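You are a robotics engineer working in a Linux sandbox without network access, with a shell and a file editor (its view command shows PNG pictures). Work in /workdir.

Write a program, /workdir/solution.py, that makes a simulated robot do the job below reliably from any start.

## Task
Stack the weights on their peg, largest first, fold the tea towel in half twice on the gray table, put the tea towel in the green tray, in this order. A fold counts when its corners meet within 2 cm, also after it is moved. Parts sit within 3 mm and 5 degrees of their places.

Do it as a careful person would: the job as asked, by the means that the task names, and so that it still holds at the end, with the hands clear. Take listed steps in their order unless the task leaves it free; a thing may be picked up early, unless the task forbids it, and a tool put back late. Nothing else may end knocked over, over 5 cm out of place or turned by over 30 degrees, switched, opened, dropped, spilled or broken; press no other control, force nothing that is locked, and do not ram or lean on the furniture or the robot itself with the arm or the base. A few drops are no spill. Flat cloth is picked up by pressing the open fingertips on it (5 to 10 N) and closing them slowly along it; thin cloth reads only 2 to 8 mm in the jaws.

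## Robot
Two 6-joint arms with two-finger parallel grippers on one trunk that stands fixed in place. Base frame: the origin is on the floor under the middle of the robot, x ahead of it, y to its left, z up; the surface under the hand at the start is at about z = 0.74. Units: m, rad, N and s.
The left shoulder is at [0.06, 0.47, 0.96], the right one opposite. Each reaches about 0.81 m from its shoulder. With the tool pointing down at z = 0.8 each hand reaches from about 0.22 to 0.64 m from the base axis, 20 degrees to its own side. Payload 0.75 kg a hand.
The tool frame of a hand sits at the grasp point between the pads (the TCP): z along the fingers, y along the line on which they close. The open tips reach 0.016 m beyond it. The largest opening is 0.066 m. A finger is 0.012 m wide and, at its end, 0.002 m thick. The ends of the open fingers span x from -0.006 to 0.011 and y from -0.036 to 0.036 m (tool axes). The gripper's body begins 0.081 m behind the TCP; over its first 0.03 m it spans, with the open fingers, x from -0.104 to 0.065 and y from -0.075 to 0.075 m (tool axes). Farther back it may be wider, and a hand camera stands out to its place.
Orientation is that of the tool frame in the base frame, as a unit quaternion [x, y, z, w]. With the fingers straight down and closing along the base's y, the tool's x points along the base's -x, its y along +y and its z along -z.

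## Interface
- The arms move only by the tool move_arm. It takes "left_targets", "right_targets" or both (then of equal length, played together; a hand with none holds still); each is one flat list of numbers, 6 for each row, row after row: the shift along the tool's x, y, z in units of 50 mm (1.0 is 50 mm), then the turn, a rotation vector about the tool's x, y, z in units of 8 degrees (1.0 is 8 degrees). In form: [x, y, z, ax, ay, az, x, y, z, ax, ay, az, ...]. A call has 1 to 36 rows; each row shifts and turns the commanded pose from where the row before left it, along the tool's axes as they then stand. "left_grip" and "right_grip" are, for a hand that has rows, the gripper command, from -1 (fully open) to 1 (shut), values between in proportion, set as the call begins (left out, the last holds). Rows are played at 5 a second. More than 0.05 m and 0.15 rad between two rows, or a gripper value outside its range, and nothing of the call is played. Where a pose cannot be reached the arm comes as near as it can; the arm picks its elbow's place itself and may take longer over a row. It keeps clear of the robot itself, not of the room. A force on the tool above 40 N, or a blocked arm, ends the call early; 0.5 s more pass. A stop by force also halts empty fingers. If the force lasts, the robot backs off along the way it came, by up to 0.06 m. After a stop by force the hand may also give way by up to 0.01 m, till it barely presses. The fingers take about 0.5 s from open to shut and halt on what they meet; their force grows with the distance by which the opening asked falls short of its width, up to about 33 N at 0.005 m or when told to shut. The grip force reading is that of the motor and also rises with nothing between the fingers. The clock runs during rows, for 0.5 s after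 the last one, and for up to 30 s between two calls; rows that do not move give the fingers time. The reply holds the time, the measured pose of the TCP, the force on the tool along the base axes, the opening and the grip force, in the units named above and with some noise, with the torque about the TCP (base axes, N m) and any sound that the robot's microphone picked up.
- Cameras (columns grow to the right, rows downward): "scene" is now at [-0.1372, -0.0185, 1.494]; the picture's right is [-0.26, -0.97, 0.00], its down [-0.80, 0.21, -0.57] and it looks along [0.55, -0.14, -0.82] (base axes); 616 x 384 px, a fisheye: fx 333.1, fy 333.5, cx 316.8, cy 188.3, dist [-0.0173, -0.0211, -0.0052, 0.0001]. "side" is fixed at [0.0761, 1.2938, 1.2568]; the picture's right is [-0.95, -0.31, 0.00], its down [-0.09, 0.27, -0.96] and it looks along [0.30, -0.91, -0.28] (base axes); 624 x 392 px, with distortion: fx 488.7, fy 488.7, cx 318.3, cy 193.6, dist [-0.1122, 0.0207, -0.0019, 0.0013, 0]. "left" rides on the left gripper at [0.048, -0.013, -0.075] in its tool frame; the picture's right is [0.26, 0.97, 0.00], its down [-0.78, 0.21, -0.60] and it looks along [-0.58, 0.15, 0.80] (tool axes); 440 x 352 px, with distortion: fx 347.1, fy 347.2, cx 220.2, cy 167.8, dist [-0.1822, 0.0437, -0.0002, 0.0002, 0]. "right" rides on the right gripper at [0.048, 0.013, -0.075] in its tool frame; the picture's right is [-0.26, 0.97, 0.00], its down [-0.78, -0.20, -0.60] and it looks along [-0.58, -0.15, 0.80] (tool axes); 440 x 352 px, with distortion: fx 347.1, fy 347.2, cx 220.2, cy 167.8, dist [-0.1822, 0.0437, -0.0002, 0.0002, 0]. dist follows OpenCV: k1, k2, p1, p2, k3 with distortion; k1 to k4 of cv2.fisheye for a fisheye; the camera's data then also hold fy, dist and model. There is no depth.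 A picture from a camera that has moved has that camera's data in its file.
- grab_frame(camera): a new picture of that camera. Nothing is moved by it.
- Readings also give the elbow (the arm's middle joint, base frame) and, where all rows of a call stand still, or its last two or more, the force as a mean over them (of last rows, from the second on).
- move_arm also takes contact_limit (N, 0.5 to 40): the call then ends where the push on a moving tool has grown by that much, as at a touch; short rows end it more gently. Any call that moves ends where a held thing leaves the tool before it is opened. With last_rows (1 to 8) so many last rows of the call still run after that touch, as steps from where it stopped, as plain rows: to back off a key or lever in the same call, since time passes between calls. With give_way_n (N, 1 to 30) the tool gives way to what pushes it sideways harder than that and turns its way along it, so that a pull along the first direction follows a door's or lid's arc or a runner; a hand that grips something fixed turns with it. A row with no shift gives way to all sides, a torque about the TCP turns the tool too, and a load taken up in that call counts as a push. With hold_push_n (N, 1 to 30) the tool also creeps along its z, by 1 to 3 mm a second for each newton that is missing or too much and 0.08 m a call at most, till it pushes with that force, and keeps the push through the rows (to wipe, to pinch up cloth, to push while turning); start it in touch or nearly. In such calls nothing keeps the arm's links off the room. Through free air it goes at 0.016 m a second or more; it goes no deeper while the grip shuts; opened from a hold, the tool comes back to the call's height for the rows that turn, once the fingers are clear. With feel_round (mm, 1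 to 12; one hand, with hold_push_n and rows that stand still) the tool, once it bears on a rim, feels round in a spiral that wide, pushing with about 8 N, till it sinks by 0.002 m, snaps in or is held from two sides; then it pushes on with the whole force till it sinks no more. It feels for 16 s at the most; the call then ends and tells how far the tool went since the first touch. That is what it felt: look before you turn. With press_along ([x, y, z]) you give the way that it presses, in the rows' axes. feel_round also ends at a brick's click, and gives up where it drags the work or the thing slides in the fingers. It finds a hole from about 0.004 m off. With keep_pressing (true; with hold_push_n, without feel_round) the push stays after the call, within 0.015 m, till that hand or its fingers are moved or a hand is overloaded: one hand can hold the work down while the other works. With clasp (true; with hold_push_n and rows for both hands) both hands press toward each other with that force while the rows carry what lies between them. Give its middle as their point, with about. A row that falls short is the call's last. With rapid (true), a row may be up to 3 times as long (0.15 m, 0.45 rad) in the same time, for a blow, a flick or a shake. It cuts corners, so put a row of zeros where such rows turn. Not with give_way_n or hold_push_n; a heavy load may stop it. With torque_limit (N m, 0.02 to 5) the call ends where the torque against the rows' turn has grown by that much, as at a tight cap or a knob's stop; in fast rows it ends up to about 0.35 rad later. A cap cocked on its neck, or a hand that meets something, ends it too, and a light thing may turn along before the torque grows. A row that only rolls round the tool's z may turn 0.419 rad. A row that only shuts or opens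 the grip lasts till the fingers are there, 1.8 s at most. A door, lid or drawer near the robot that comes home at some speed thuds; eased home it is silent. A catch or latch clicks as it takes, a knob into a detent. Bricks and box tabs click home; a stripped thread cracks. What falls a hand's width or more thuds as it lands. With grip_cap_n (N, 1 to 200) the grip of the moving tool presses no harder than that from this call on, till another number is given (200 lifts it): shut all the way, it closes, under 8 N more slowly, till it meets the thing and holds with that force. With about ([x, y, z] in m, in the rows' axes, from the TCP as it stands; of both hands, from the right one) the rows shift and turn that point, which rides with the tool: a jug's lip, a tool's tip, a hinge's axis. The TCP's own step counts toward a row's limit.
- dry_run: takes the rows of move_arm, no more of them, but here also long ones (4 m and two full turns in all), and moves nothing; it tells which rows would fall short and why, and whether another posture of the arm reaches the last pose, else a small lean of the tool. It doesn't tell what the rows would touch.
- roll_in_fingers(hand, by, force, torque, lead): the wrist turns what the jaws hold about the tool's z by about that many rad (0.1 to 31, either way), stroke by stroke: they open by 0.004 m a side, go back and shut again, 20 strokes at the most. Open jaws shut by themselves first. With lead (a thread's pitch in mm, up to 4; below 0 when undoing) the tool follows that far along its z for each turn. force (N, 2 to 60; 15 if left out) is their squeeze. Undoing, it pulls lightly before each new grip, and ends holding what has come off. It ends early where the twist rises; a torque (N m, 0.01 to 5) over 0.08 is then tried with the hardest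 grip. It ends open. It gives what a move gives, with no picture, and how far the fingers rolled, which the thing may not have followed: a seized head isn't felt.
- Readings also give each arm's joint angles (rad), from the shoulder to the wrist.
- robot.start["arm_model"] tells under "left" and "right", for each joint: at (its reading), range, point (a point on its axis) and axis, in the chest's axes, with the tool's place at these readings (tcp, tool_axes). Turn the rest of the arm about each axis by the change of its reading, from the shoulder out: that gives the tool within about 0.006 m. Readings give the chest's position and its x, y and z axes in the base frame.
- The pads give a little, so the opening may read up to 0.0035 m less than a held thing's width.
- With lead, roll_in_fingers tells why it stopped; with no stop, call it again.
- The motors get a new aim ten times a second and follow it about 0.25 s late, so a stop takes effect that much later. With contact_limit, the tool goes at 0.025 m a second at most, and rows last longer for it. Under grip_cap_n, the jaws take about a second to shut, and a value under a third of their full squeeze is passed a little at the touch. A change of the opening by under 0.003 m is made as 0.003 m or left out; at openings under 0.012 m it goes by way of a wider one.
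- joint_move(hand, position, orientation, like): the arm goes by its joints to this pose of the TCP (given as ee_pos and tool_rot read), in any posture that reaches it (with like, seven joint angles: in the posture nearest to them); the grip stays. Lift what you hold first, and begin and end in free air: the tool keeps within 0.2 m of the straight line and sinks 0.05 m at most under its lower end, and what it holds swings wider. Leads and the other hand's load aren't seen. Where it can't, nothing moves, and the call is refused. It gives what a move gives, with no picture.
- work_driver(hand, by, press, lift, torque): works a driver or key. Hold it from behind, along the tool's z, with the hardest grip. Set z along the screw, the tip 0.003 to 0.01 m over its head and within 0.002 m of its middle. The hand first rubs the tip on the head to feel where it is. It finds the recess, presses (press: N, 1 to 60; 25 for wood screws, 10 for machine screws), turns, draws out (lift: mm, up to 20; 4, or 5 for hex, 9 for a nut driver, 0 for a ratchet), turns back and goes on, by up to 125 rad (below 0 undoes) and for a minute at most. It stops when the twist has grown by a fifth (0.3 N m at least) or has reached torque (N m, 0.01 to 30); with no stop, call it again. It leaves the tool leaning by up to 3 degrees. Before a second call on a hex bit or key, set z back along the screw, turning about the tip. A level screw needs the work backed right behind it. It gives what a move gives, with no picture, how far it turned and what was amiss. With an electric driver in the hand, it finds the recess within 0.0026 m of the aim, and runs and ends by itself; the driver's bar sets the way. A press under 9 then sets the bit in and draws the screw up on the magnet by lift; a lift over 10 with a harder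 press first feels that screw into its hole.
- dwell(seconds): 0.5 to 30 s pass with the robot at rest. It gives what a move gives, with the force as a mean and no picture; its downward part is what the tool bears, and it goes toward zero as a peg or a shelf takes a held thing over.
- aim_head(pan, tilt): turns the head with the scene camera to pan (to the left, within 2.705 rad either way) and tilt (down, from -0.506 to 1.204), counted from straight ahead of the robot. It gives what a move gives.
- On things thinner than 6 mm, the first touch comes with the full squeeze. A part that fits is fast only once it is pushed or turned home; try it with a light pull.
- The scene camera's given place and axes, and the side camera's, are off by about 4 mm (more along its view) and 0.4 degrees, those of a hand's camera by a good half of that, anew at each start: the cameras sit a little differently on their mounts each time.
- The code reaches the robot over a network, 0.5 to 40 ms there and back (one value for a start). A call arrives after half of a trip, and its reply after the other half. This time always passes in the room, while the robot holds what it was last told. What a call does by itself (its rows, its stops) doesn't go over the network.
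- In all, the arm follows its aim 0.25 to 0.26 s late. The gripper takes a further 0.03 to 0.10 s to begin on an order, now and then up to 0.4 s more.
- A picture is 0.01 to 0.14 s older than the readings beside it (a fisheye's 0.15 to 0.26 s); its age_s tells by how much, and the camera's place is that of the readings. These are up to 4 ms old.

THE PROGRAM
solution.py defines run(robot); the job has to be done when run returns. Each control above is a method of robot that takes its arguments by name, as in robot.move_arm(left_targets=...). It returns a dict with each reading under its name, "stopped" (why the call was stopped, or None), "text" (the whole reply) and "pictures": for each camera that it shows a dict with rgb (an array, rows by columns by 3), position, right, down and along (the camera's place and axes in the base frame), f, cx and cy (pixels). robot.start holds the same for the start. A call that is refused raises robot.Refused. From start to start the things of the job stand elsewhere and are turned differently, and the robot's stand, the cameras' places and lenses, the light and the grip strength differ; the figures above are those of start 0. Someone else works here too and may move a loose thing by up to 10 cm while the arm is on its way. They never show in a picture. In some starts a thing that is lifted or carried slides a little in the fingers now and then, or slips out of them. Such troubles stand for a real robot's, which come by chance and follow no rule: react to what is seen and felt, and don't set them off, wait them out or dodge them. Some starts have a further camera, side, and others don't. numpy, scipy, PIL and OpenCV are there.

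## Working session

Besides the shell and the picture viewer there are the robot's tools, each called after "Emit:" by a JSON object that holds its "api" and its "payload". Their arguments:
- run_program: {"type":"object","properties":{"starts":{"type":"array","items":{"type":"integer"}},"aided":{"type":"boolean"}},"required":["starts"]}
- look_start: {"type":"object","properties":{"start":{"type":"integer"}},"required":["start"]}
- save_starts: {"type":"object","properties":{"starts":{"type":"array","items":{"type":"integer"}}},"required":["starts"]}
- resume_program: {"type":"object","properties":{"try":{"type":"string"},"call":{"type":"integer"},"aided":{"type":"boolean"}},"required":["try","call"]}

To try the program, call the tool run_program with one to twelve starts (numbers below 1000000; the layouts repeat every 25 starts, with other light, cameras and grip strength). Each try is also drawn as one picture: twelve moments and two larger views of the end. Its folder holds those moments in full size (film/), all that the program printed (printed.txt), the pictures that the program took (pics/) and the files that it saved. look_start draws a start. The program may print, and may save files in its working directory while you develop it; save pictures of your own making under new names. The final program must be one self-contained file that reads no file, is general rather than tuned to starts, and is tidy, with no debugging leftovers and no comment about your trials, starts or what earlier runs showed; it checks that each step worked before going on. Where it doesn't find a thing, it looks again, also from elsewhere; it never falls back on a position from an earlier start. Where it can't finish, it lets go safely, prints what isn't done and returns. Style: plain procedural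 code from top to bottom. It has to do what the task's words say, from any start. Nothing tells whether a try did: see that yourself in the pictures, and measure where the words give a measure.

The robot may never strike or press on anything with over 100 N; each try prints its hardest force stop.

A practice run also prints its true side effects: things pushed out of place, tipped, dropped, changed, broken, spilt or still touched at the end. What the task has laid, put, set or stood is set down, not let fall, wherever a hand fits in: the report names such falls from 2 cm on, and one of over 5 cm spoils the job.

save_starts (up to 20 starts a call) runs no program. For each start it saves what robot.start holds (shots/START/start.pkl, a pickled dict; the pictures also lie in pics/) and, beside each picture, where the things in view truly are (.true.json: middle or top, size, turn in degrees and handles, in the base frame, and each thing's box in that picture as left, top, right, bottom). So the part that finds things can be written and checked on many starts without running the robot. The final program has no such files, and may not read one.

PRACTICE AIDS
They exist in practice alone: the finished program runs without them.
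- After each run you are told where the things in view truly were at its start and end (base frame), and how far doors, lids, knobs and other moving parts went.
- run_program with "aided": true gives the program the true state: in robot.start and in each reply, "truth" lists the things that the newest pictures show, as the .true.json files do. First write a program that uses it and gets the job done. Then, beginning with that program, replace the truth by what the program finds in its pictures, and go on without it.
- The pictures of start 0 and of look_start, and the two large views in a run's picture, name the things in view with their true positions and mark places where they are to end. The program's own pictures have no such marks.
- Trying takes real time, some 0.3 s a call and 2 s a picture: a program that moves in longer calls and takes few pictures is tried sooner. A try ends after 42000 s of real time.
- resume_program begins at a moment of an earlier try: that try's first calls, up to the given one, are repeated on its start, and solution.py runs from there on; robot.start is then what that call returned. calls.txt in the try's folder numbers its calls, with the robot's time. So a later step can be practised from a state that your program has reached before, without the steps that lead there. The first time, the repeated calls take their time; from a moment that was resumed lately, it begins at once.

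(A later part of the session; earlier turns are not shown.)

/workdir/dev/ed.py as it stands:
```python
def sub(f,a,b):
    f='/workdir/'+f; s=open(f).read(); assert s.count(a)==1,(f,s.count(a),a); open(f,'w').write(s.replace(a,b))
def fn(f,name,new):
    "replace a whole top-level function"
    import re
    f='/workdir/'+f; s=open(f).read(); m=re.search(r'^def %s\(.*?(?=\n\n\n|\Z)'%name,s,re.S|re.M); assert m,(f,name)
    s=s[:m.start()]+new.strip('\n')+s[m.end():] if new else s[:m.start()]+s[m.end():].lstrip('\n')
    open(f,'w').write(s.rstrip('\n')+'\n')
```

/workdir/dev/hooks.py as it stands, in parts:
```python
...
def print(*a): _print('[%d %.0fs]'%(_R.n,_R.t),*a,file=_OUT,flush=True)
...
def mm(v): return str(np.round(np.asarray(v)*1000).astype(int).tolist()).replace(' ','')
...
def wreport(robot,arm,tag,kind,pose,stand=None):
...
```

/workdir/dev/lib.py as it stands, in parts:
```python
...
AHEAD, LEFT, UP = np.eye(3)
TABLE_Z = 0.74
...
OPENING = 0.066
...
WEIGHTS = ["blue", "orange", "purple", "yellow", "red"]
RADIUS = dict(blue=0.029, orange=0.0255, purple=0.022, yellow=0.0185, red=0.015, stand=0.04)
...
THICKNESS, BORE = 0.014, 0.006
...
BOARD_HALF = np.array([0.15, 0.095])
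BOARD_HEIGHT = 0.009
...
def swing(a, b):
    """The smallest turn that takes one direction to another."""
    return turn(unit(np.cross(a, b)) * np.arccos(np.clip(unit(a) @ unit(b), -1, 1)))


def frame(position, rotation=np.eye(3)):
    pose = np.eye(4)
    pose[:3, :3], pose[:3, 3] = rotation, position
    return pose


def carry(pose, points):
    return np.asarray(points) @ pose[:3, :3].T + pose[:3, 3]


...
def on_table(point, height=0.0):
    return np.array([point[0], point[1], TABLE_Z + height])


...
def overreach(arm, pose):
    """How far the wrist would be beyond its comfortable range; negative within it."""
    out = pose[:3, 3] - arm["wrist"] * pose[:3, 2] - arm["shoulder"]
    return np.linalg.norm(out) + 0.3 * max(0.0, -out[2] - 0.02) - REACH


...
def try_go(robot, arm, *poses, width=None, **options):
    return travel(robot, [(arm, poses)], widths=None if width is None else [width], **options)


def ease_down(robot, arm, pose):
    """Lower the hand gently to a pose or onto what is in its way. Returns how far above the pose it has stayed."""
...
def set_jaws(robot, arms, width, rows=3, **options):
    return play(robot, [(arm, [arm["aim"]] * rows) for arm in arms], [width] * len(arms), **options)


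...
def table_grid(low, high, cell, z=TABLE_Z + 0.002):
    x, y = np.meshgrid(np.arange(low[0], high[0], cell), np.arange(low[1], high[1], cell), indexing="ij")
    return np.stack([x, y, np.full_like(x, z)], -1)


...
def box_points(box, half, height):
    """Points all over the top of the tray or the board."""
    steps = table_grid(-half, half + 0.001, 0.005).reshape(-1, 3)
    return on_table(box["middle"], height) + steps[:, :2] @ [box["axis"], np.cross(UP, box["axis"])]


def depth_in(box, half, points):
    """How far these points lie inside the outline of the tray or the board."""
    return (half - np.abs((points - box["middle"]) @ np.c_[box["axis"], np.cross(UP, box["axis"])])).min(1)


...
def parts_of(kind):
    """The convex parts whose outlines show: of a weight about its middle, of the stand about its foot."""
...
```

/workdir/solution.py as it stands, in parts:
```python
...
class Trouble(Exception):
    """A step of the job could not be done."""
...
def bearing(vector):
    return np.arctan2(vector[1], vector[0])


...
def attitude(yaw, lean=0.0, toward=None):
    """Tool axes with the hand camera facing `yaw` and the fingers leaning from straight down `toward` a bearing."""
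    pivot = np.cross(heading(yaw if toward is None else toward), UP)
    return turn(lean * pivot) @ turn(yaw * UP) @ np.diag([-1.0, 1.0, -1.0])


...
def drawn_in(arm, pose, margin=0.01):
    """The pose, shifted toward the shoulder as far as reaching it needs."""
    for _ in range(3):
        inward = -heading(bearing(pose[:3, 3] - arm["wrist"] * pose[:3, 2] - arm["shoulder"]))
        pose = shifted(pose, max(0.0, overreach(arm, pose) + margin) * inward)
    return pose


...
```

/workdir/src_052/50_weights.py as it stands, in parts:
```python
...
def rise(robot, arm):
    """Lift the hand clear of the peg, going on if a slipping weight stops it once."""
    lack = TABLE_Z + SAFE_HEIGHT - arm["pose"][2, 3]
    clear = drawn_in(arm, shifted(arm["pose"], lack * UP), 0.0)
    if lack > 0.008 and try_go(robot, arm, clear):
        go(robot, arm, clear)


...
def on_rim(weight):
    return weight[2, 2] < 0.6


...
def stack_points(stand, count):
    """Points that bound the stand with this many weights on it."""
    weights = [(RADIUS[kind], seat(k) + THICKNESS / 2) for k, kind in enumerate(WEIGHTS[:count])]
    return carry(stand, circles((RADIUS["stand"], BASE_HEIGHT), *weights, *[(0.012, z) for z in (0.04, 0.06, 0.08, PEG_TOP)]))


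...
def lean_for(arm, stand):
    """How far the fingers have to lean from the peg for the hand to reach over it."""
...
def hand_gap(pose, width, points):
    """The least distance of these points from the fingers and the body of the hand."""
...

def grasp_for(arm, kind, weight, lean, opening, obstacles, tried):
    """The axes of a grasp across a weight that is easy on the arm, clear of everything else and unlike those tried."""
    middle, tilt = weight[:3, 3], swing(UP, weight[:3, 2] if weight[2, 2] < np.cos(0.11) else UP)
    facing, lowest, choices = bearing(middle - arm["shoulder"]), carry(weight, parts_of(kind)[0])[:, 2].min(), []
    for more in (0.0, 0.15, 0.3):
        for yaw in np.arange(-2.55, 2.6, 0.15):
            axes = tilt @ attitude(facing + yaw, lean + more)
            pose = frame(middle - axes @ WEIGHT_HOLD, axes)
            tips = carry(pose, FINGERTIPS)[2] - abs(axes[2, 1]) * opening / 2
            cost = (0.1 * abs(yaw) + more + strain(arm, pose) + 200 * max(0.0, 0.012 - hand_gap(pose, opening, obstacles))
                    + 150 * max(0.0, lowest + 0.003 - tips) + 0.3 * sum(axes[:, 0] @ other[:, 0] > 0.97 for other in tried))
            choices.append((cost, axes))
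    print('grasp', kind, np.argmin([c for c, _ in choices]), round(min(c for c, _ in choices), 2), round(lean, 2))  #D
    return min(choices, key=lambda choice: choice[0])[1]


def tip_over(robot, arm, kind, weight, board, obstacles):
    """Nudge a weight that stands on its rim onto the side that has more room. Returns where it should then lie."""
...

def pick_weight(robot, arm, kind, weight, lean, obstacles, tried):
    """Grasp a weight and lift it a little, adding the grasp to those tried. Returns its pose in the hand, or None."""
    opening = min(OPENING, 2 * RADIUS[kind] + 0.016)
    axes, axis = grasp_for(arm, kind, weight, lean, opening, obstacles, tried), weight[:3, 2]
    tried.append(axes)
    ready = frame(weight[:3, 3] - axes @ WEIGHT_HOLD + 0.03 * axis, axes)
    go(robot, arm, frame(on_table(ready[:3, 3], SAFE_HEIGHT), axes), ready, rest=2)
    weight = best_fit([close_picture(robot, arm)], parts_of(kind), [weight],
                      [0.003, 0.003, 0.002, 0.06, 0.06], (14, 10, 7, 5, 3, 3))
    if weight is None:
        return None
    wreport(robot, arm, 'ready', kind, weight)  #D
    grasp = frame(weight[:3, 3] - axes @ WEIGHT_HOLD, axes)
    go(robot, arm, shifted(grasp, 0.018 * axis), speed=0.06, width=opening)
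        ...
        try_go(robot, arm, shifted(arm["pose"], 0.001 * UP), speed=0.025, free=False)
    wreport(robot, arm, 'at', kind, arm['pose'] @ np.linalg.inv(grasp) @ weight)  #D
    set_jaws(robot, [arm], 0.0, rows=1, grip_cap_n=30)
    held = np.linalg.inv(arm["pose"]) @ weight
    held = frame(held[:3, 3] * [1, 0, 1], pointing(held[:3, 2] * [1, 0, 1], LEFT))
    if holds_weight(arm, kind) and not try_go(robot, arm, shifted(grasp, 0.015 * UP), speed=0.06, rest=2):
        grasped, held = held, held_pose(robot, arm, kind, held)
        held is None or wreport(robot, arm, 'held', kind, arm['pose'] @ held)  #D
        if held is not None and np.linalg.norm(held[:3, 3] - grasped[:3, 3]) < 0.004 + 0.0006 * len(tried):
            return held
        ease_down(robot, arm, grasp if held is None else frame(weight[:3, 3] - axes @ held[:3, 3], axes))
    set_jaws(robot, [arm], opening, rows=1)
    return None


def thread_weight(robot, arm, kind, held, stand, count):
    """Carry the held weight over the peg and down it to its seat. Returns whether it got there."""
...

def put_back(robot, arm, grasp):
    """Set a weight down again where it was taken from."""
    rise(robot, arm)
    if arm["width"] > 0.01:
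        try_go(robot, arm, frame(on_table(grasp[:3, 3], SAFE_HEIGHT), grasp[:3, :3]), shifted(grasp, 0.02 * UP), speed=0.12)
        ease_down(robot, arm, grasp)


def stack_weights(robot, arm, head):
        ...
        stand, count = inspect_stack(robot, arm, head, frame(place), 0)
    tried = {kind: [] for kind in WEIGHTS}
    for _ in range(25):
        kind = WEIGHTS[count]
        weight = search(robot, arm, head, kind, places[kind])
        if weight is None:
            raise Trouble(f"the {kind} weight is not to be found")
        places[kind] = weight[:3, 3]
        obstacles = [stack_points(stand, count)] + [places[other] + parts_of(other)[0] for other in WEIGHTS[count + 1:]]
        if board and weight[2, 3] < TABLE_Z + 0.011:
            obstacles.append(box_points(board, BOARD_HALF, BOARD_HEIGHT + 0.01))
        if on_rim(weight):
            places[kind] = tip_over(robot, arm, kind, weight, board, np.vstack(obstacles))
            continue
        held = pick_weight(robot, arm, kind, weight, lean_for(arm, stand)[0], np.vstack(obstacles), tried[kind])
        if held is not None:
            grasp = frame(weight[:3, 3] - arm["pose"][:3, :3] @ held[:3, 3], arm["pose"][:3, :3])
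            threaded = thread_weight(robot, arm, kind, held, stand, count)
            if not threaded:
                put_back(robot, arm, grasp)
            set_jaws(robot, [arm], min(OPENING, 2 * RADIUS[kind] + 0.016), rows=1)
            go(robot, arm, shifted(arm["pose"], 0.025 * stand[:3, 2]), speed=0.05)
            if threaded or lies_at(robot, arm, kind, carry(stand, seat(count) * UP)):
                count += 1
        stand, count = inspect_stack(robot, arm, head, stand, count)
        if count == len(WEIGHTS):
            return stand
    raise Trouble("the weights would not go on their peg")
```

```bash
cd /workdir/dev && python3 - <<'E'
from ed import *
f='src/50_weights.py'
sub(f,'''def pick_weight(robot, arm, kind, weight, lean, obstacles, tried):
    """Grasp a weight and lift it a little, adding the grasp to those tried. Returns its pose in the hand, or None."""
    opening = min(OPENING, 2 * RADIUS[kind] + 0.016)
    axes, axis = grasp_for(arm, kind, weight, lean, opening, obstacles, tried), weight[:3, 2]
    tried.append(axes)
''','''def lay_aside(robot, arm, kind, held, grasp, board, obstacles):
    """Set the held weight down level and firmly on the board, so that it cannot roll off, near where it was grasped."""
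    axes, origin = swing(grasp[:3, :3] @ held[:3, 2], UP) @ grasp[:3, :3], carry(grasp, held[:3, 3])

    def at(place):
        return frame(place - axes @ held[:3, 3], axes)

    def cost(place):
        room = min(hand_gap(at(place), opening_for(kind), obstacles), depth_in(board, BOARD_HALF, place[None])[0] - RADIUS[kind],
                   np.linalg.norm(obstacles - place, axis=1).min() - RADIUS[kind], -overreach(arm, at(place)))
        return np.linalg.norm(place - origin) + 8 * max(0.0, 0.01 - room)

    places = table_grid(origin - 0.08, origin + 0.081, 0.008, TABLE_Z + BOARD_HEIGHT + THICKNESS / 2).reshape(-1, 3)
    place, here = min(places, key=cost) if board else origin, carry(arm["pose"], held[:3, 3])
    height = max(here[2] - TABLE_Z, BOARD_HEIGHT + 0.016)
    print('aside', mm(origin), mm(place - origin), board and round(cost(place), 3))  #D
    level = frame(on_table(here, height), swing(arm["pose"][:3, :3] @ held[:3, 2], UP) @ arm["pose"][:3, :3]) @ frame(-held[:3, 3])
    try_go(robot, arm, level, at(on_table(place, height)), at(place + 0.009 * UP), speed=0.07)
    ease_down(robot, arm, at(place))
    wreport(robot, arm, 'aside', kind, arm['pose'] @ held)  #D


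def pick_weight(robot, arm, kind, weight, axes, slack, board, obstacles):
    """Grasp a weight with these axes and lift it a little. Returns its pose in the hand, or None if it slid or is not held."""
    opening, axis = opening_for(kind), weight[:3, 2]
''')
sub(f,'''        if held is not None and np.linalg.norm(held[:3, 3] - grasped[:3, 3]) < 0.004 + 0.0006 * len(tried):
            return held
        ease_down(robot, arm, grasp if held is None else frame(weight[:3, 3] - axes @ held[:3, 3], axes))
''','''        if held is not None and np.linalg.norm(held[:3, 3] - grasped[:3, 3]) < slack:
            return held
        if arm["width"] > 0.01:
            lay_aside(robot, arm, kind, grasped if held is None else held, grasp, board, obstacles)
''')
fn(f,'put_back','')
sub(f,'''def grasp_for(arm, kind, weight, lean, opening, obstacles, tried):
    """The axes of a grasp across a weight that is easy on the arm, clear of everything else and unlike those tried."""
    middle, tilt = weight[:3, 3], swing(UP, weight[:3, 2] if weight[2, 2] < np.cos(0.11) else UP)
''','''def opening_for(kind):
    return min(OPENING, 2 * RADIUS[kind] + 0.016)


def grasp_for(arm, kind, weight, lean, obstacles, tried):
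    """The axes of a grasp across a weight that is easy on the arm, clear of everything else and unlike those tried."""
    middle, tilt, opening = weight[:3, 3], swing(UP, weight[:3, 2] if weight[2, 2] < np.cos(0.11) else UP), opening_for(kind)
''')
sub(f,'''        obstacles = [stack_points(stand, count)] + [places[other] + parts_of(other)[0] for other in WEIGHTS[count + 1:]]
        if board and weight[2, 3] < TABLE_Z + 0.011:
            obstacles.append(box_points(board, BOARD_HALF, BOARD_HEIGHT + 0.01))
        if on_rim(weight):
            places[kind] = tip_over(robot, arm, kind, weight, board, np.vstack(obstacles))
            continue
        held = pick_weight(robot, arm, kind, weight, lean_for(arm, stand)[0], np.vstack(obstacles), tried[kind])
        if held is not None:
            grasp = frame(weight[:3, 3] - arm["pose"][:3, :3] @ held[:3, 3], arm["pose"][:3, :3])
            threaded = thread_weight(robot, arm, kind, held, stand, count)
            if not threaded:
                put_back(robot, arm, grasp)
            set_jaws(robot, [arm], min(OPENING, 2 * RADIUS[kind] + 0.016), rows=1)
''','''        others = np.vstack([stack_points(stand, count), *(places[other] + parts_of(other)[0] for other in WEIGHTS[count + 1:])])
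        beside_board = board and weight[2, 3] < TABLE_Z + 0.011
        obstacles = np.vstack([others, box_points(board, BOARD_HALF, BOARD_HEIGHT + 0.01)]) if beside_board else others
        if on_rim(weight):
            places[kind] = tip_over(robot, arm, kind, weight, board, obstacles)
            continue
        axes = grasp_for(arm, kind, weight, lean_for(arm, stand)[0], obstacles, tried[kind])
        tried[kind].append(axes)
        held = pick_weight(robot, arm, kind, weight, axes, 0.004 + 0.0006 * len(tried[kind]), board, others)
        if held is not None:
            threaded = thread_weight(robot, arm, kind, held, stand, count)
            if not threaded:
                rise(robot, arm)
                if arm["width"] > 0.01:
                    lay_aside(robot, arm, kind, held, frame(weight[:3, 3] - axes @ held[:3, 3], axes), board, others)
            set_jaws(robot, [arm], opening_for(kind), rows=1)
''')
E
sed -n '/^def lay_aside/,$p' ../src/50_weights.py; cat mkresume.py; cat build.py
```

```text
def lay_aside(robot, arm, kind, held, grasp, board, obstacles):
    """Set the held weight down level and firmly on the board, so that it cannot roll off, near where it was grasped."""
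    axes, origin = swing(grasp[:3, :3] @ held[:3, 2], UP) @ grasp[:3, :3], carry(grasp, held[:3, 3])

    def at(place):
        return frame(place - axes @ held[:3, 3], axes)

    def cost(place):
        room = min(hand_gap(at(place), opening_for(kind), obstacles), depth_in(board, BOARD_HALF, place[None])[0] - RADIUS[kind],
                   np.linalg.norm(obstacles - place, axis=1).min() - RADIUS[kind], -overreach(arm, at(place)))
        return np.linalg.norm(place - origin) + 8 * max(0.0, 0.01 - room)

    places = table_grid(origin - 0.08, origin + 0.081, 0.008, TABLE_Z + BOARD_HEIGHT + THICKNESS / 2).reshape(-1, 3)
    place, here = min(places, key=cost) if board else origin, carry(arm["pose"], held[:3, 3])
    height = max(here[2] - TABLE_Z, BOARD_HEIGHT + 0.016)
    print('aside', mm(origin), mm(place - origin), board and round(cost(place), 3))  #D
    level = frame(on_table(here, height), swing(arm["pose"][:3, :3] @ held[:3, 2], UP) @ arm["pose"][:3, :3]) @ frame(-held[:3, 3])
    try_go(robot, arm, level, at(on_table(place, height)), at(place + 0.009 * UP), speed=0.07)
    ease_down(robot, arm, at(place))
    wreport(robot, arm, 'aside', kind, arm['pose'] @ held)  #D


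def pick_weight(robot, arm, kind, weight, axes, slack, board, obstacles):
    """Grasp a weight with these axes and lift it a little. Returns its pose in the hand, or None if it slid or is not held."""
    opening, axis = opening_for(kind), weight[:3, 2]
    ready = frame(weight[:3, 3] - axes @ WEIGHT_HOLD + 0.03 * axis, axes)
    go(robot, arm, frame(on_table(ready[:3, 3], SAFE_HEIGHT), axes), ready, rest=2)
    weight = best_fit([close_picture(robot, arm)], parts_of(kind), [weight],
                      [0.003, 0.003, 0.002, 0.06, 0.06], (14, 10, 7, 5, 3, 3))
    if weight is None:
        return None
    wreport(robot, arm, 'ready', kind, weight)  #D
    grasp = frame(weight[:3, 3] - axes @ WEIGHT_HOLD, axes)
    go(robot, arm, shifted(grasp, 0.018 * axis), speed=0.06, width=opening)
    settle(robot, [(arm, shifted(grasp, 0.018 * axis))])
    if ease_down(robot, arm, grasp) > 0.005:
        return None
    if arm["way"].any():
        settle(robot, [(arm, grasp)], within=0.0015, tries=2)
    if arm["force"][2] > BEARING_FORCE:
        try_go(robot, arm, shifted(arm["pose"], 0.001 * UP), speed=0.025, free=False)
    wreport(robot, arm, 'at', kind, arm['pose'] @ np.linalg.inv(grasp) @ weight)  #D
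    set_jaws(robot, [arm], 0.0, rows=1, grip_cap_n=30)
    held = np.linalg.inv(arm["pose"]) @ weight
    held = frame(held[:3, 3] * [1, 0, 1], pointing(held[:3, 2] * [1, 0, 1], LEFT))
    if holds_weight(arm, kind) and not try_go(robot, arm, shifted(grasp, 0.015 * UP), speed=0.06, rest=2):
        grasped, held = held, held_pose(robot, arm, kind, held)
        held is None or wreport(robot, arm, 'held', kind, arm['pose'] @ held)  #D
        if held is not None and np.linalg.norm(held[:3, 3] - grasped[:3, 3]) < slack:
            return held
        if arm["width"] > 0.01:
            lay_aside(robot, arm, kind, grasped if held is None else held, grasp, board, obstacles)
    set_jaws(robot, [arm], opening, rows=1)
    return None


def thread_weight(robot, arm, kind, held, stand, count):
    """Carry the held weight over the peg and down it to its seat. Returns whether it got there."""
    axis, facing = stand[:3, 2], bearing(stand[:3, 3] - arm["shoulder"])
    touch, aside = PEG_TOP + THICKNESS / 2, np.zeros(3)

    def square(axes):
        return swing(axes @ held[:3, 2], axis) @ axes

    def at(height, axes):
        return frame(carry(stand, height * UP) - axes @ (held[:3, 3] + aside) + LEAN_ALLOWANCE * (axes[:, 2] + axis), axes)

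    axes = min((square(attitude(facing + yaw)) for yaw in np.arange(-1.5, 1.6, 0.25)), key=lambda axes:
               0.3 * axes[:, 0] @ heading(facing) + strain(arm, at(touch, axes)) + strain(arm, at(seat(count), axes)))
    lifted = frame(on_table(arm["pose"][:3, 3], SAFE_HEIGHT), square(arm["pose"][:3, :3]))
    if try_go(robot, arm, lifted, at(touch + 0.025, axes), speed=0.15):
        return False
    for _ in range(6):
        if try_go(robot, arm, at(touch + 0.008, square(axes)), speed=0.05, rest=2):
            return False
        before, held = held, held_pose(robot, arm, kind, held)
        if held is None:
            return False
        if np.linalg.norm(gap(held, before) * [1, 1, 1, 0.03, 0.03, 0.03]) < 0.003:
            settle(robot, [(arm, at(touch + 0.004, square(axes)))], within=0.0006, tries=5)
            wreport(robot, arm, 'over', kind, arm['pose'] @ held, stand)  #D
            if ease_down(robot, arm, at(touch - 0.016, arm["pose"][:3, :3])) < 0.008:
                break
            aside = turn(2.4 * UP) @ aside if aside.any() else 0.002 * AHEAD
    else:
        return False
    wreport(robot, arm, 'in', kind, arm['pose'] @ held, stand)  #D
    lack = ease_down(robot, arm, at(seat(count), square(axes)))
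    wreport(robot, arm, 'seat', kind, arm['pose'] @ held, stand)  #D
    tip = peg_above(min(seat(count + 1) + lack, PEG_TOP - 0.008))
    if best_fit([close_picture(robot, arm)], [tip], [stand], [0.003, 0.003, 0.003, 0.04, 0.04], (16, 10, 6, 4, 4)) is not None:
        return True
    print('PEG NOT SEEN')  #D
    return ease_down(robot, arm, at(seat(count) - 0.02, square(axes))) > 0.008 or not holds_weight(arm, kind)


def stack_weights(robot, arm, head):
    """Stack all the weights. Returns the pose of their stand."""
    picture = survey(robot, arm, head)
    level = TABLE_Z + BOARD_HEIGHT + 0.005
    anywhere = np.array([0.45, 0.35, level])
    places = {kind: (spot(picture, kind, level) + [anywhere])[0] for kind in RADIUS}
    board, towel = find_board(picture, np.mean(list(places.values()), axis=0)), find_flat_towel(picture)
    stand, count = inspect_stack(robot, arm, head, frame(on_table(places.pop("stand"), BOARD_HEIGHT)), 0)
    home = carry(stand, PEG_TOP / 2 * UP)
    for _ in range(3 if board else 0):
        place = good_place(stand, home, board, towel, places)
        print('place', (place - stand[:3, 3]).round(3), (place - home).round(3))  #D
        if not 0.01 < np.linalg.norm((place - stand[:3, 3])[:2]) < 0.055:
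            break
        move_stand(robot, arm, stand, place)
        stand, count = inspect_stack(robot, arm, head, frame(place), 0)
    tried = {kind: [] for kind in WEIGHTS}
    for _ in range(25):
        kind = WEIGHTS[count]
        weight = search(robot, arm, head, kind, places[kind])
        if weight is None:
            raise Trouble(f"the {kind} weight is not to be found")
        places[kind] = weight[:3, 3]
        others = np.vstack([stack_points(stand, count), *(places[other] + parts_of(other)[0] for other in WEIGHTS[count + 1:])])
        beside_board = board and weight[2, 3] < TABLE_Z + 0.011
        obstacles = np.vstack([others, box_points(board, BOARD_HALF, BOARD_HEIGHT + 0.01)]) if beside_board else others
        if on_rim(weight):
            places[kind] = tip_over(robot, arm, kind, weight, board, obstacles)
            continue
        axes = grasp_for(arm, kind, weight, lean_for(arm, stand)[0], obstacles, tried[kind])
        tried[kind].append(axes)
        held = pick_weight(robot, arm, kind, weight, axes, 0.004 + 0.0006 * len(tried[kind]), board, others)
        if held is not None:
            threaded = thread_weight(robot, arm, kind, held, stand, count)
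            if not threaded:
                rise(robot, arm)
                if arm["width"] > 0.01:
                    lay_aside(robot, arm, kind, held, frame(weight[:3, 3] - axes @ held[:3, 3], axes), board, others)
            set_jaws(robot, [arm], opening_for(kind), rows=1)
            go(robot, arm, shifted(arm["pose"], 0.025 * stand[:3, 2]), speed=0.05)
            if threaded or lies_at(robot, arm, kind, carry(stand, seat(count) * UP)):
                count += 1
        stand, count = inspect_stack(robot, arm, head, stand, count)
        if count == len(WEIGHTS):
            return stand
    raise Trouble("the weights would not go on their peg")
# mkresume.py RUN CALL -> exp/res.py with resumed(robot) -> arms, head
from kn import *
import base64
run,call=sys.argv[1],int(sys.argv[2]); L=load(run); rob=types.SimpleNamespace(start=L[0][2]); arms=[make_arm(rob,h) for h in('left','right')]
cal=[r for n,k,r in L if n=='note' and k=='cal']
if cal:
    head=cal[-1]['head']
    for a,b in zip(arms,cal[-1]['arms']): a['errors']=b['errors']; a['white']=b.get('white')
else:
    s,SP=known_start(rob,arms); p=[r for n,k,r in L if n=='grab_frame' and k['camera']=='scene'][0]
    rob.grab_frame=lambda camera:p; lib.print=lambda *a:0; head=known_head(rob,s,SP)
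    arms[0]['white']=np.median([white_of(r['pictures']['left']['rgb']) for n,k,r in L if n=='grab_frame' and k['camera']=='left'],0)
c=0;W=[]
for n,kw,r in L[1:]:
    if n=='note':
        if kw=='w': W.append(r)
        continue
    c+=1
    if c>call: break
    for a in arms:
        if a['hand']+'_targets' in kw:
            for row in np.reshape(kw[a['hand']+'_targets'],(-1,6)): a['aim']=a['aim']@frame(row[:3]*.05,turn(row[3:]*np.radians(8)))
            take_reading(a,r)
            if r['stopped'] or any(k.startswith(a['hand']) and 'out of reach' in k for k in r): a['aim']=a['read']
b=base64.b64encode(pickle.dumps((arms,head,W[-4:]))).decode()
open('/workdir/exp/res.py','w').write(f"def resumed(robot):\n    import pickle,base64\n    return pickle.loads(base64.b64decode('{b}'))\n")
import sys,glob,os
os.chdir('/workdir')
parts=[open(f).read().strip('\n') for f in sorted(glob.glob('src/*.py'))]
lib='\n\n\n'.join(parts)+'\n'
open('dev/lib.py','w').write(lib+'\ndef note(*a,**k): pass\n')
if len(sys.argv)>1 and sys.argv[1]=='final':
    lib='\n'.join(l for l in lib.split('\n') if not l.rstrip().endswith('#D'))
    open('solution.py','w').write(lib)
elif len(sys.argv)>1:
    extra=''.join('\n\n'+open(f).read() for f in sys.argv[1:] if f!='dev')
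    open('solution.py','w').write(lib+extra+'\n\n'+open('dev/hooks.py').read())
```

```bash
cd /workdir && cat dev/hooks.py | head -40; cat > exp/w3.py <<'E'
_pick=pick_weight; _thread=thread_weight; SEEN={}; TH={}
def pick_weight(robot, arm, kind, weight, axes, slack, board, obstacles):
    n=SEEN[kind]=SEEN.get(kind,0)+1
    return _pick(robot, arm, kind, weight, axes, 0 if n==1 and kind!='orange' else slack, board, obstacles)
def thread_weight(robot, arm, kind, held, stand, count):
    n=TH[kind]=TH.get(kind,0)+1
    if n==1 and kind=='orange':
        rise(robot,arm); try_go(robot,arm,drawn_in(arm,frame(on_table(stand[:3,3],.15),attitude(bearing(stand[:3,3]-arm['shoulder']),.3))))
        return False
    return _thread(robot, arm, kind, held, stand, count)
def fold_towel(*a): raise Trouble('weights only')
E
python3 dev/build.py exp/w3.py && python3 -c "import ast;ast.parse(open('solution.py').read())"
```

```text
# ---- dev hooks
import pickle as _pk, traceback as _tb, time as _time
_LOG=[]
_VARS={11:1,12:2,3:1,24:2,1:1,5:2,13:1,7:2,8:1,16:2,20:1,23:2}
_OUT=open('out.txt','w'); _print=print
def print(*a): _print('[%d %.0fs]'%(_R.n,_R.t),*a,file=_OUT,flush=True)
def note(tag,**kw):
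    import copy
    _LOG.append(('note',tag,copy.deepcopy(kw)))
class _Rob:
    def __init__(s,r): s._r=r; s.start=r.start; s.Refused=r.Refused; s.n=0; s.t=0; s.truth={t['name']:t for t in r.start.get('truth',[])}
    def __getattr__(s,n):
        def f(**kw):
            r=getattr(s._r,n)(**kw); s.n+=1; s.last=r
            s.t=r.get('time_s',s.t)
            s.truth.update({t['name']:t for t in r.get('truth',[])})
            _LOG.append((n,kw,r))
            if r.get('stopped'): print('   [call %d stopped: %s]'%(s.n,r['stopped']))
            for k in r:
                if 'sound' in k or 'heard' in k or 'reach' in k: print('   [call %d %s: %s]'%(s.n,k,r[k]))
            return r
        return f
_run=run
def run(robot):
    global _R,VAR
    _t={t['name']:t for t in robot.start.get('truth',[])}.get('blue pattern weight'); _L={0: [0.38, 0.424], 1: [0.6, 0.478], 2: [0.34, 0.391], 3: [0.366, 0.374], 4: [0.33, 0.34], 5: [0.335, 0.278], 6: [0.395, 0.423], 7: [0.425, 0.473], 8: [0.297, 0.421], 9: [0.456, 0.31], 10: [0.453, 0.34], 11: [0.549, 0.372], 12: [0.345, 0.386], 13: [0.484, 0.282], 14: [0.313, 0.407], 15: [0.32, 0.391], 16: [0.293, 0.385], 17: [0.281, 0.365], 18: [0.306, 0.373], 19: [0.326, 0.388], 20: [0.293, 0.388], 21: [0.299, 0.386], 22: [0.387, 0.432], 23: [0.285, 0.384], 24: [0.301, 0.292]}
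    VAR=_VARS.get(min(_L,key=lambda s:np.abs(np.array(_L[s])-_t['centre'][:2]).sum()) if _t else -1,1)
    np.set_printoptions(suppress=True,linewidth=200,precision=4)
    _LOG.append(('start',{},robot.start)); t0=_time.time(); _R=_Rob(robot)
    print('VAR',VAR)
    try: _run(_R)
    except Exception: print(_tb.format_exc()); _print(_tb.format_exc()[-400:])
    for n,k,r in _LOG[1:]:
        for p in (r.get('pictures') or {}).values() if n!='note' else []:
            if isinstance(p.get('rgb'),np.ndarray): p['jpg']=cv2.imencode('.jpg',p.pop('rgb')[...,::-1],[cv2.IMWRITE_JPEG_QUALITY,96,cv2.IMWRITE_JPEG_SAMPLING_FACTOR,cv2.IMWRITE_JPEG_SAMPLING_FACTOR_444])[1].tobytes()
    _pk.dump(_LOG,open('log.pkl','wb'))
    print('real %.0f s, cpu %.0f s'%(_time.time()-t0,_time.process_time()))

def mm(v): return str(np.round(np.asarray(v)*1000).astype(int).tolist()).replace(' ','')
def report(robot,arms,tag,extra=None):
```

Emit:
{"api": "run_program", "payload": {"starts": [235,60,230,233,234,237,239,225], "aided": true}}

```text
start 235: the program ran to its end; ended at 635 s after 466 calls; force stops 0; side effects: none; picture: runs/054_start235/film.png
truly, at the start (base frame, m): peg stand middle [0.617, 0.24, 0.792], turned -57.0 degrees; blue pattern weight middle [0.453, 0.34, 0.756], turned 21.0 degrees; orange pattern weight middle [0.442, 0.24, 0.754], turned 91.0 degrees; purple pattern weight middle [0.294, 0.302, 0.754], turned 67.0 degrees; yellow pattern weight middle [0.615, 0.379, 0.752], turned -8.0 degrees; red pattern weight middle [0.538, 0.448, 0.753], turned -175.0 degrees; tea towel middle [0.471, -0.003, 0.741], its own corners [[0.309, 0.227, 0.741], [0.311, -0.217, 0.741], [0.627, -0.226, 0.742], [0.625, 0.217, 0.741]], 100% lying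 open; gray table top [0.632, -0.18, 0.74], turned 90.0 degrees; linen tray top [0.613, -0.431, 0.744], turned -102.0 degrees; weights board middle [0.451, 0.343, 0.744], turned 92.0 degrees
truly, at the end (base frame, m): peg stand middle [0.592, 0.272, 0.795], turned -56.0 degrees; blue pattern weight middle [0.591, 0.271, 0.768], turned 1.0 degrees; orange pattern weight middle [0.592, 0.272, 0.782], turned 117.0 degrees; purple pattern weight middle [0.591, 0.272, 0.796], turned 69.0 degrees; yellow pattern weight middle [0.591, 0.272, 0.81], turned -44.0 degrees; red pattern weight middle [0.592, 0.272, 0.824], turned 171.0 degrees; tea towel middle [0.471, -0.003, 0.741], its own corners [[0.309, 0.227, 0.741], [0.311, -0.217, 0.741], [0.627, -0.226, 0.742], [0.625, 0.217, 0.741]], 100% lying open; gray table top [0.632, -0.18, 0.74], turned 90.0 degrees; linen tray top [0.613, -0.431, 0.744], turned -102.0 degrees; weights board middle [0.451, 0.343, 0.744], turned 92.0 degrees

start 60: the program ran to its end; ended at 245 s after 183 calls; force stops 0; side effects: none; picture: runs/054_start60/film.png
truly, at the start (base frame, m): peg stand middle [0.617, 0.24, 0.792], turned -57.0 degrees; blue pattern weight middle [0.453, 0.34, 0.756], turned 21.0 degrees; orange pattern weight middle [0.441, 0.24, 0.754], turned 91.0 degrees; purple pattern weight middle [0.294, 0.302, 0.754], turned 67.0 degrees; yellow pattern weight middle [0.615, 0.379, 0.752], turned -8.0 degrees; red pattern weight middle [0.538, 0.448, 0.753], turned -175.0 degrees; tea towel middle [0.471, -0.003, 0.741], its own corners [[0.309, 0.227, 0.741], [0.312, -0.216, 0.741], [0.627, -0.226, 0.742], [0.625, 0.218, 0.741]], 100% lying open; gray table top [0.632, -0.18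, 0.74], turned 90.0 degrees; linen tray top [0.613, -0.431, 0.744], turned -102.0 degrees; weights board middle [0.451, 0.343, 0.744], turned 92.0 degrees
truly, at the end (base frame, m): peg stand middle [0.607, 0.271, 0.796], turned -58.0 degrees; blue pattern weight middle [0.647, 0.256, 0.755], turned 130.0 degrees; orange pattern weight middle [0.441, 0.24, 0.754], turned 91.0 degrees; purple pattern weight middle [0.294, 0.302, 0.754], turned 67.0 degrees; yellow pattern weight middle [0.615, 0.379, 0.752], turned -8.0 degrees; red pattern weight middle [0.538, 0.448, 0.753], turned -175.0 degrees; tea towel middle [0.471, -0.003, 0.741], its own corners [[0.309, 0.227, 0.741], [0.312, -0.216, 0.741], [0.627, -0.226, 0.742], [0.625, 0.218, 0.741]], 100% lying open; gray table top [0.632, -0.18, 0.74], turned 90.0 degrees; linen tray top [0.613, -0.431, 0.744], turned -102.0 degrees; weights board middle [0.451, 0.343, 0.744], turned 92.0 degrees

start 230: the program ran to its end; ended at 522 s after 389 calls; force stops 0; side effects: none; picture: runs/054_start230/film.png
truly, at the start (base frame, m): peg stand middle [0.636, 0.272, 0.795], turned -80.0 degrees; blue pattern weight middle [0.335, 0.278, 0.753], turned -98.0 degrees; orange pattern weight middle [0.522, 0.19, 0.754], turned 65.0 degrees; purple pattern weight middle [0.47, 0.297, 0.756], turned 168.0 degrees; yellow pattern weight middle [0.568, 0.359, 0.756], turned -22.0 degrees; red pattern weight middle [0.376, 0.191, 0.752], turned -35.0 degrees; tea towel middle [0.521, -0.053, 0.741], its own corners [[0.359, 0.177, 0.741], [0.362, -0.266, 0.741], [0.677, -0.275, 0.742], [0.675, 0.168, 0.741]], 100% lying open; gray table top [0.682, -0.23, 0.74], turned 90.0 degrees;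 linen tray top [0.599, -0.489, 0.744], turned -84.0 degrees; weights board middle [0.502, 0.295, 0.744], turned 90.0 degrees
truly, at the end (base frame, m): peg stand middle [0.636, 0.27, 0.795], turned -80.0 degrees; blue pattern weight middle [0.635, 0.27, 0.768], turned -129.0 degrees; orange pattern weight middle [0.636, 0.27, 0.782], turned 73.0 degrees; purple pattern weight middle [0.635, 0.27, 0.796], turned -170.0 degrees; yellow pattern weight middle [0.635, 0.271, 0.81], turned -48.0 degrees; red pattern weight middle [0.635, 0.27, 0.824], turned -69.0 degrees; tea towel middle [0.521, -0.053, 0.741], its own corners [[0.359, 0.177, 0.741], [0.362, -0.266, 0.741], [0.677, -0.275, 0.742], [0.675, 0.168, 0.741]], 100% lying open; gray table top [0.682, -0.23, 0.74], turned 90.0 degrees; linen tray top [0.599, -0.489, 0.744], turned -84.0 degrees

start 233: the program ran to its end; ended at 580 s after 423 calls; force stops 0; side effects: none; picture: runs/054_start233/film.png
truly, at the start (base frame, m): peg stand middle [0.597, 0.278, 0.792], turned -97.0 degrees; blue pattern weight middle [0.297, 0.421, 0.755], turned 11.0 degrees; orange pattern weight middle [0.418, 0.283, 0.753], turned -77.0 degrees; purple pattern weight middle [0.289, 0.319, 0.753], turned -33.0 degrees; yellow pattern weight middle [0.443, 0.368, 0.756], turned 48.0 degrees; red pattern weight middle [0.541, 0.384, 0.756], turned -114.0 degrees; tea towel middle [0.471, 0.047, 0.741], its own corners [[0.309, 0.277, 0.741], [0.311, -0.167, 0.741], [0.627, -0.176, 0.742], [0.625, 0.267, 0.741]], 100% lying open; gray table top [0.632, -0.13, 0.74], turned 90.0 degrees; linen tray top [0.594, -0.374, 0.744], turned -68.0 degrees; weights board middle [0.452, 0.395,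 0.744], turned 90.0 degrees
truly, at the end (base frame, m): peg stand middle [0.593, 0.319, 0.795], turned -99.0 degrees; blue pattern weight middle [0.592, 0.319, 0.768], turned -31.0 degrees; orange pattern weight middle [0.593, 0.319, 0.782], turned -110.0 degrees; purple pattern weight middle [0.592, 0.319, 0.796], turned -50.0 degrees; yellow pattern weight middle [0.592, 0.32, 0.81], turned 29.0 degrees; red pattern weight middle [0.592, 0.319, 0.824], turned -139.0 degrees; tea towel middle [0.471, 0.047, 0.741], its own corners [[0.309, 0.277, 0.741], [0.311, -0.166, 0.741], [0.627, -0.176, 0.742], [0.625, 0.267, 0.741]], 100% lying open; gray table top [0.632, -0.13, 0.74], turned 90.0 degrees; linen tray top [0.594, -0.374, 0.744], turned -68.0 degrees; weights board middle [0.451, 0.397, 0.744], turned 89.0 degrees

start 234: the program ran to its end; ended at 479 s after 373 calls; force stops 0; side effects: none; picture: runs/054_start234/film.png
truly, at the start (base frame, m): peg stand middle [0.317, 0.406, 0.795], turned -172.0 degrees; blue pattern weight middle [0.456, 0.31, 0.756], turned -177.0 degrees; orange pattern weight middle [0.614, 0.393, 0.753], turned 12.0 degrees; purple pattern weight middle [0.338, 0.278, 0.756], turned -174.0 degrees; yellow pattern weight middle [0.613, 0.316, 0.753], turned -90.0 degrees; red pattern weight middle [0.427, 0.252, 0.756], turned -97.0 degrees; tea towel middle [0.479, -0.013, 0.741], its own corners [[0.314, 0.214, 0.741], [0.323, -0.229, 0.741], [0.638, -0.233, 0.742], [0.63, 0.209, 0.741]], 100% lying open; gray table top [0.632, -0.18, 0.74], turned 90.0 degrees; linen tray top [0.591, -0.407, 0.744], turned -66.0 degrees; weights board middle [0.452, 0.345, 0.744], turned 90.0 degrees
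truly, at the end (base frame, m): peg stand middle [0.319, 0.404, 0.795], turned -172.0 degrees; blue pattern weight middle [0.319, 0.404, 0.768], turned -174.0 degrees; orange pattern weight middle [0.32, 0.404, 0.782], turned 5.0 degrees; purple pattern weight middle [0.32, 0.403, 0.796], turned -135.0 degrees; yellow pattern weight middle [0.318, 0.404, 0.81], turned -88.0 degrees; red pattern weight middle [0.319, 0.404, 0.824], turned -101.0 degrees; tea towel middle [0.479, -0.013, 0.741], its own corners [[0.314, 0.214, 0.741], [0.323, -0.229, 0.741], [0.638, -0.233, 0.742], [0.63, 0.209, 0.741]], 100% lying open; gray table top [0.632, -0.18, 0.74], turned 90.0 degrees; linen tray top [0.591, -0.407, 0.744], turned -66.0 degrees; weights board middle [0.452, 0.345, 0.744], turned 90.0 degrees

start 237: the program ran to its end; ended at 572 s after 436 calls; force stops 0; side effects: none; picture: runs/054_start237/film.png
truly, at the start (base frame, m): peg stand middle [0.652, 0.342, 0.793], turned 28.0 degrees; blue pattern weight middle [0.345, 0.386, 0.756], turned -30.0 degrees; orange pattern weight middle [0.475, 0.317, 0.756], turned -153.0 degrees; purple pattern weight middle [0.536, 0.41, 0.756], turned -98.0 degrees; yellow pattern weight middle [0.332, 0.3, 0.755], turned -79.0 degrees; red pattern weight middle [0.411, 0.282, 0.752], turned 14.0 degrees; tea towel middle [0.521, 0.047, 0.741], its own corners [[0.359, 0.277, 0.741], [0.362, -0.166, 0.741], [0.677, -0.175, 0.742], [0.675, 0.268, 0.741]], 100% lying open; gray table top [0.682, -0.13, 0.74], turned 90.0 degrees; linen tray top [0.616, -0.373, 0.744], turned -103.0 degrees; weights board middle [0.483, 0.393, 0.744], turned 92.0 degrees
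truly, at the end (base frame, m): peg stand middle [0.615, 0.343, 0.795], turned 28.0 degrees; blue pattern weight middle [0.615, 0.343, 0.768], turned -28.0 degrees; orange pattern weight middle [0.616, 0.343, 0.782], turned -127.0 degrees; purple pattern weight middle [0.616, 0.343, 0.796], turned -69.0 degrees; yellow pattern weight middle [0.616, 0.344, 0.81], turned -68.0 degrees; red pattern weight middle [0.615, 0.344, 0.824], turned 23.0 degrees; tea towel middle [0.521, 0.047, 0.741], its own corners [[0.359, 0.277, 0.741], [0.362, -0.166, 0.741], [0.677, -0.175, 0.742], [0.675, 0.268, 0.741]], 100% lying open; gray table top [0.682, -0.13, 0.74], turned 90.0 degrees; linen tray top [0.616, -0.373, 0.744], turned -103.0 degrees; weights board middle [0.483, 0.393, 0.744], turned 92.0 degrees

start 239: the program ran to its end; ended at 526 s after 399 calls; force stops 0; side effects: none; picture: runs/054_start239/film.png
truly, at the start (base frame, m): peg stand middle [0.629, 0.263, 0.793], turned -1.0 degrees; blue pattern weight middle [0.313, 0.407, 0.755], turned -5.0 degrees; orange pattern weight middle [0.522, 0.408, 0.756], turned -117.0 degrees; purple pattern weight middle [0.415, 0.356, 0.756], turned -51.0 degrees; yellow pattern weight middle [0.476, 0.285, 0.756], turned -121.0 degrees; red pattern weight middle [0.619, 0.444, 0.753], turned -106.0 degrees; tea towel middle [0.471, -0.003, 0.741], its own corners [[0.309, 0.227, 0.741], [0.311, -0.217, 0.741], [0.627, -0.226, 0.742], [0.625, 0.217, 0.741]], 100% lying open; gray table top [0.632, -0.18, 0.74], turned 90.0 degrees; linen tray top [0.606, -0.42, 0.744], turned -65.0 degrees; weights board middle [0.468, 0.346, 0.744], turned 90.0 degrees
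truly, at the end (base frame, m): peg stand middle [0.592, 0.284, 0.795], turned 0.0 degrees; blue pattern weight middle [0.593, 0.284, 0.768], turned -20.0 degrees; orange pattern weight middle [0.592, 0.284, 0.782], turned -145.0 degrees; purple pattern weight middle [0.593, 0.283, 0.796], turned -72.0 degrees; yellow pattern weight middle [0.592, 0.284, 0.81], turned -133.0 degrees; red pattern weight middle [0.593, 0.283, 0.824], turned -120.0 degrees; tea towel middle [0.471, -0.003, 0.741], its own corners [[0.309, 0.227, 0.741], [0.311, -0.217, 0.741], [0.627, -0.226, 0.742], [0.625, 0.217, 0.741]], 100% lying open; gray table top [0.632, -0.18, 0.74], turned 90.0 degrees; linen tray top [0.606, -0.42, 0.744], turned -65.0 degrees

start 225: the program ran to its end; ended at 525 s after 401 calls; force stops 0; side effects: none; picture: runs/054_start225/film.png
truly, at the start (base frame, m): peg stand middle [0.592, 0.283, 0.795], turned -162.0 degrees; blue pattern weight middle [0.38, 0.424, 0.756], turned 70.0 degrees; orange pattern weight middle [0.428, 0.293, 0.756], turned 91.0 degrees; purple pattern weight middle [0.285, 0.287, 0.754], turned -162.0 degrees; yellow pattern weight middle [0.531, 0.411, 0.756], turned -64.0 degrees; red pattern weight middle [0.619, 0.416, 0.747], turned -62.0 degrees; tea towel middle [0.482, -0.017, 0.741], its own corners [[0.321, 0.213, 0.741], [0.322, -0.23, 0.741], [0.637, -0.24, 0.742], [0.637, 0.203, 0.741]], 100% lying open; gray table top [0.632, -0.18, 0.74], turned 90.0 degrees; linen tray top [0.487, -0.432, 0.744], turned -101.0 degrees; weights board middle [0.442, 0.338, 0.744], turned 91.0 degrees
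truly, at the end (base frame, m): peg stand middle [0.574, 0.279, 0.795], turned -161.0 degrees; blue pattern weight middle [0.573, 0.279, 0.768], turned 80.0 degrees; orange pattern weight middle [0.574, 0.279, 0.782], turned 79.0 degrees; purple pattern weight middle [0.574, 0.278, 0.796], turned -151.0 degrees; yellow pattern weight middle [0.573, 0.278, 0.81], turned -93.0 degrees; red pattern weight middle [0.573, 0.278, 0.824], turned -65.0 degrees; tea towel middle [0.482, -0.017, 0.741], its own corners [[0.321, 0.213, 0.741], [0.322, -0.23, 0.741], [0.637, -0.24, 0.742], [0.637, 0.203, 0.741]], 100% lying open; gray table top [0.632, -0.18, 0.74], turned 90.0 degrees; linen tray top [0.487, -0.432, 0.744], turned -101.0 degrees; green tray middle [0.487, -0.432, 0.755], turned -101.0 degrees; weights board middle [0.442, 0.338, 0.744], turned 91.0 degrees
```

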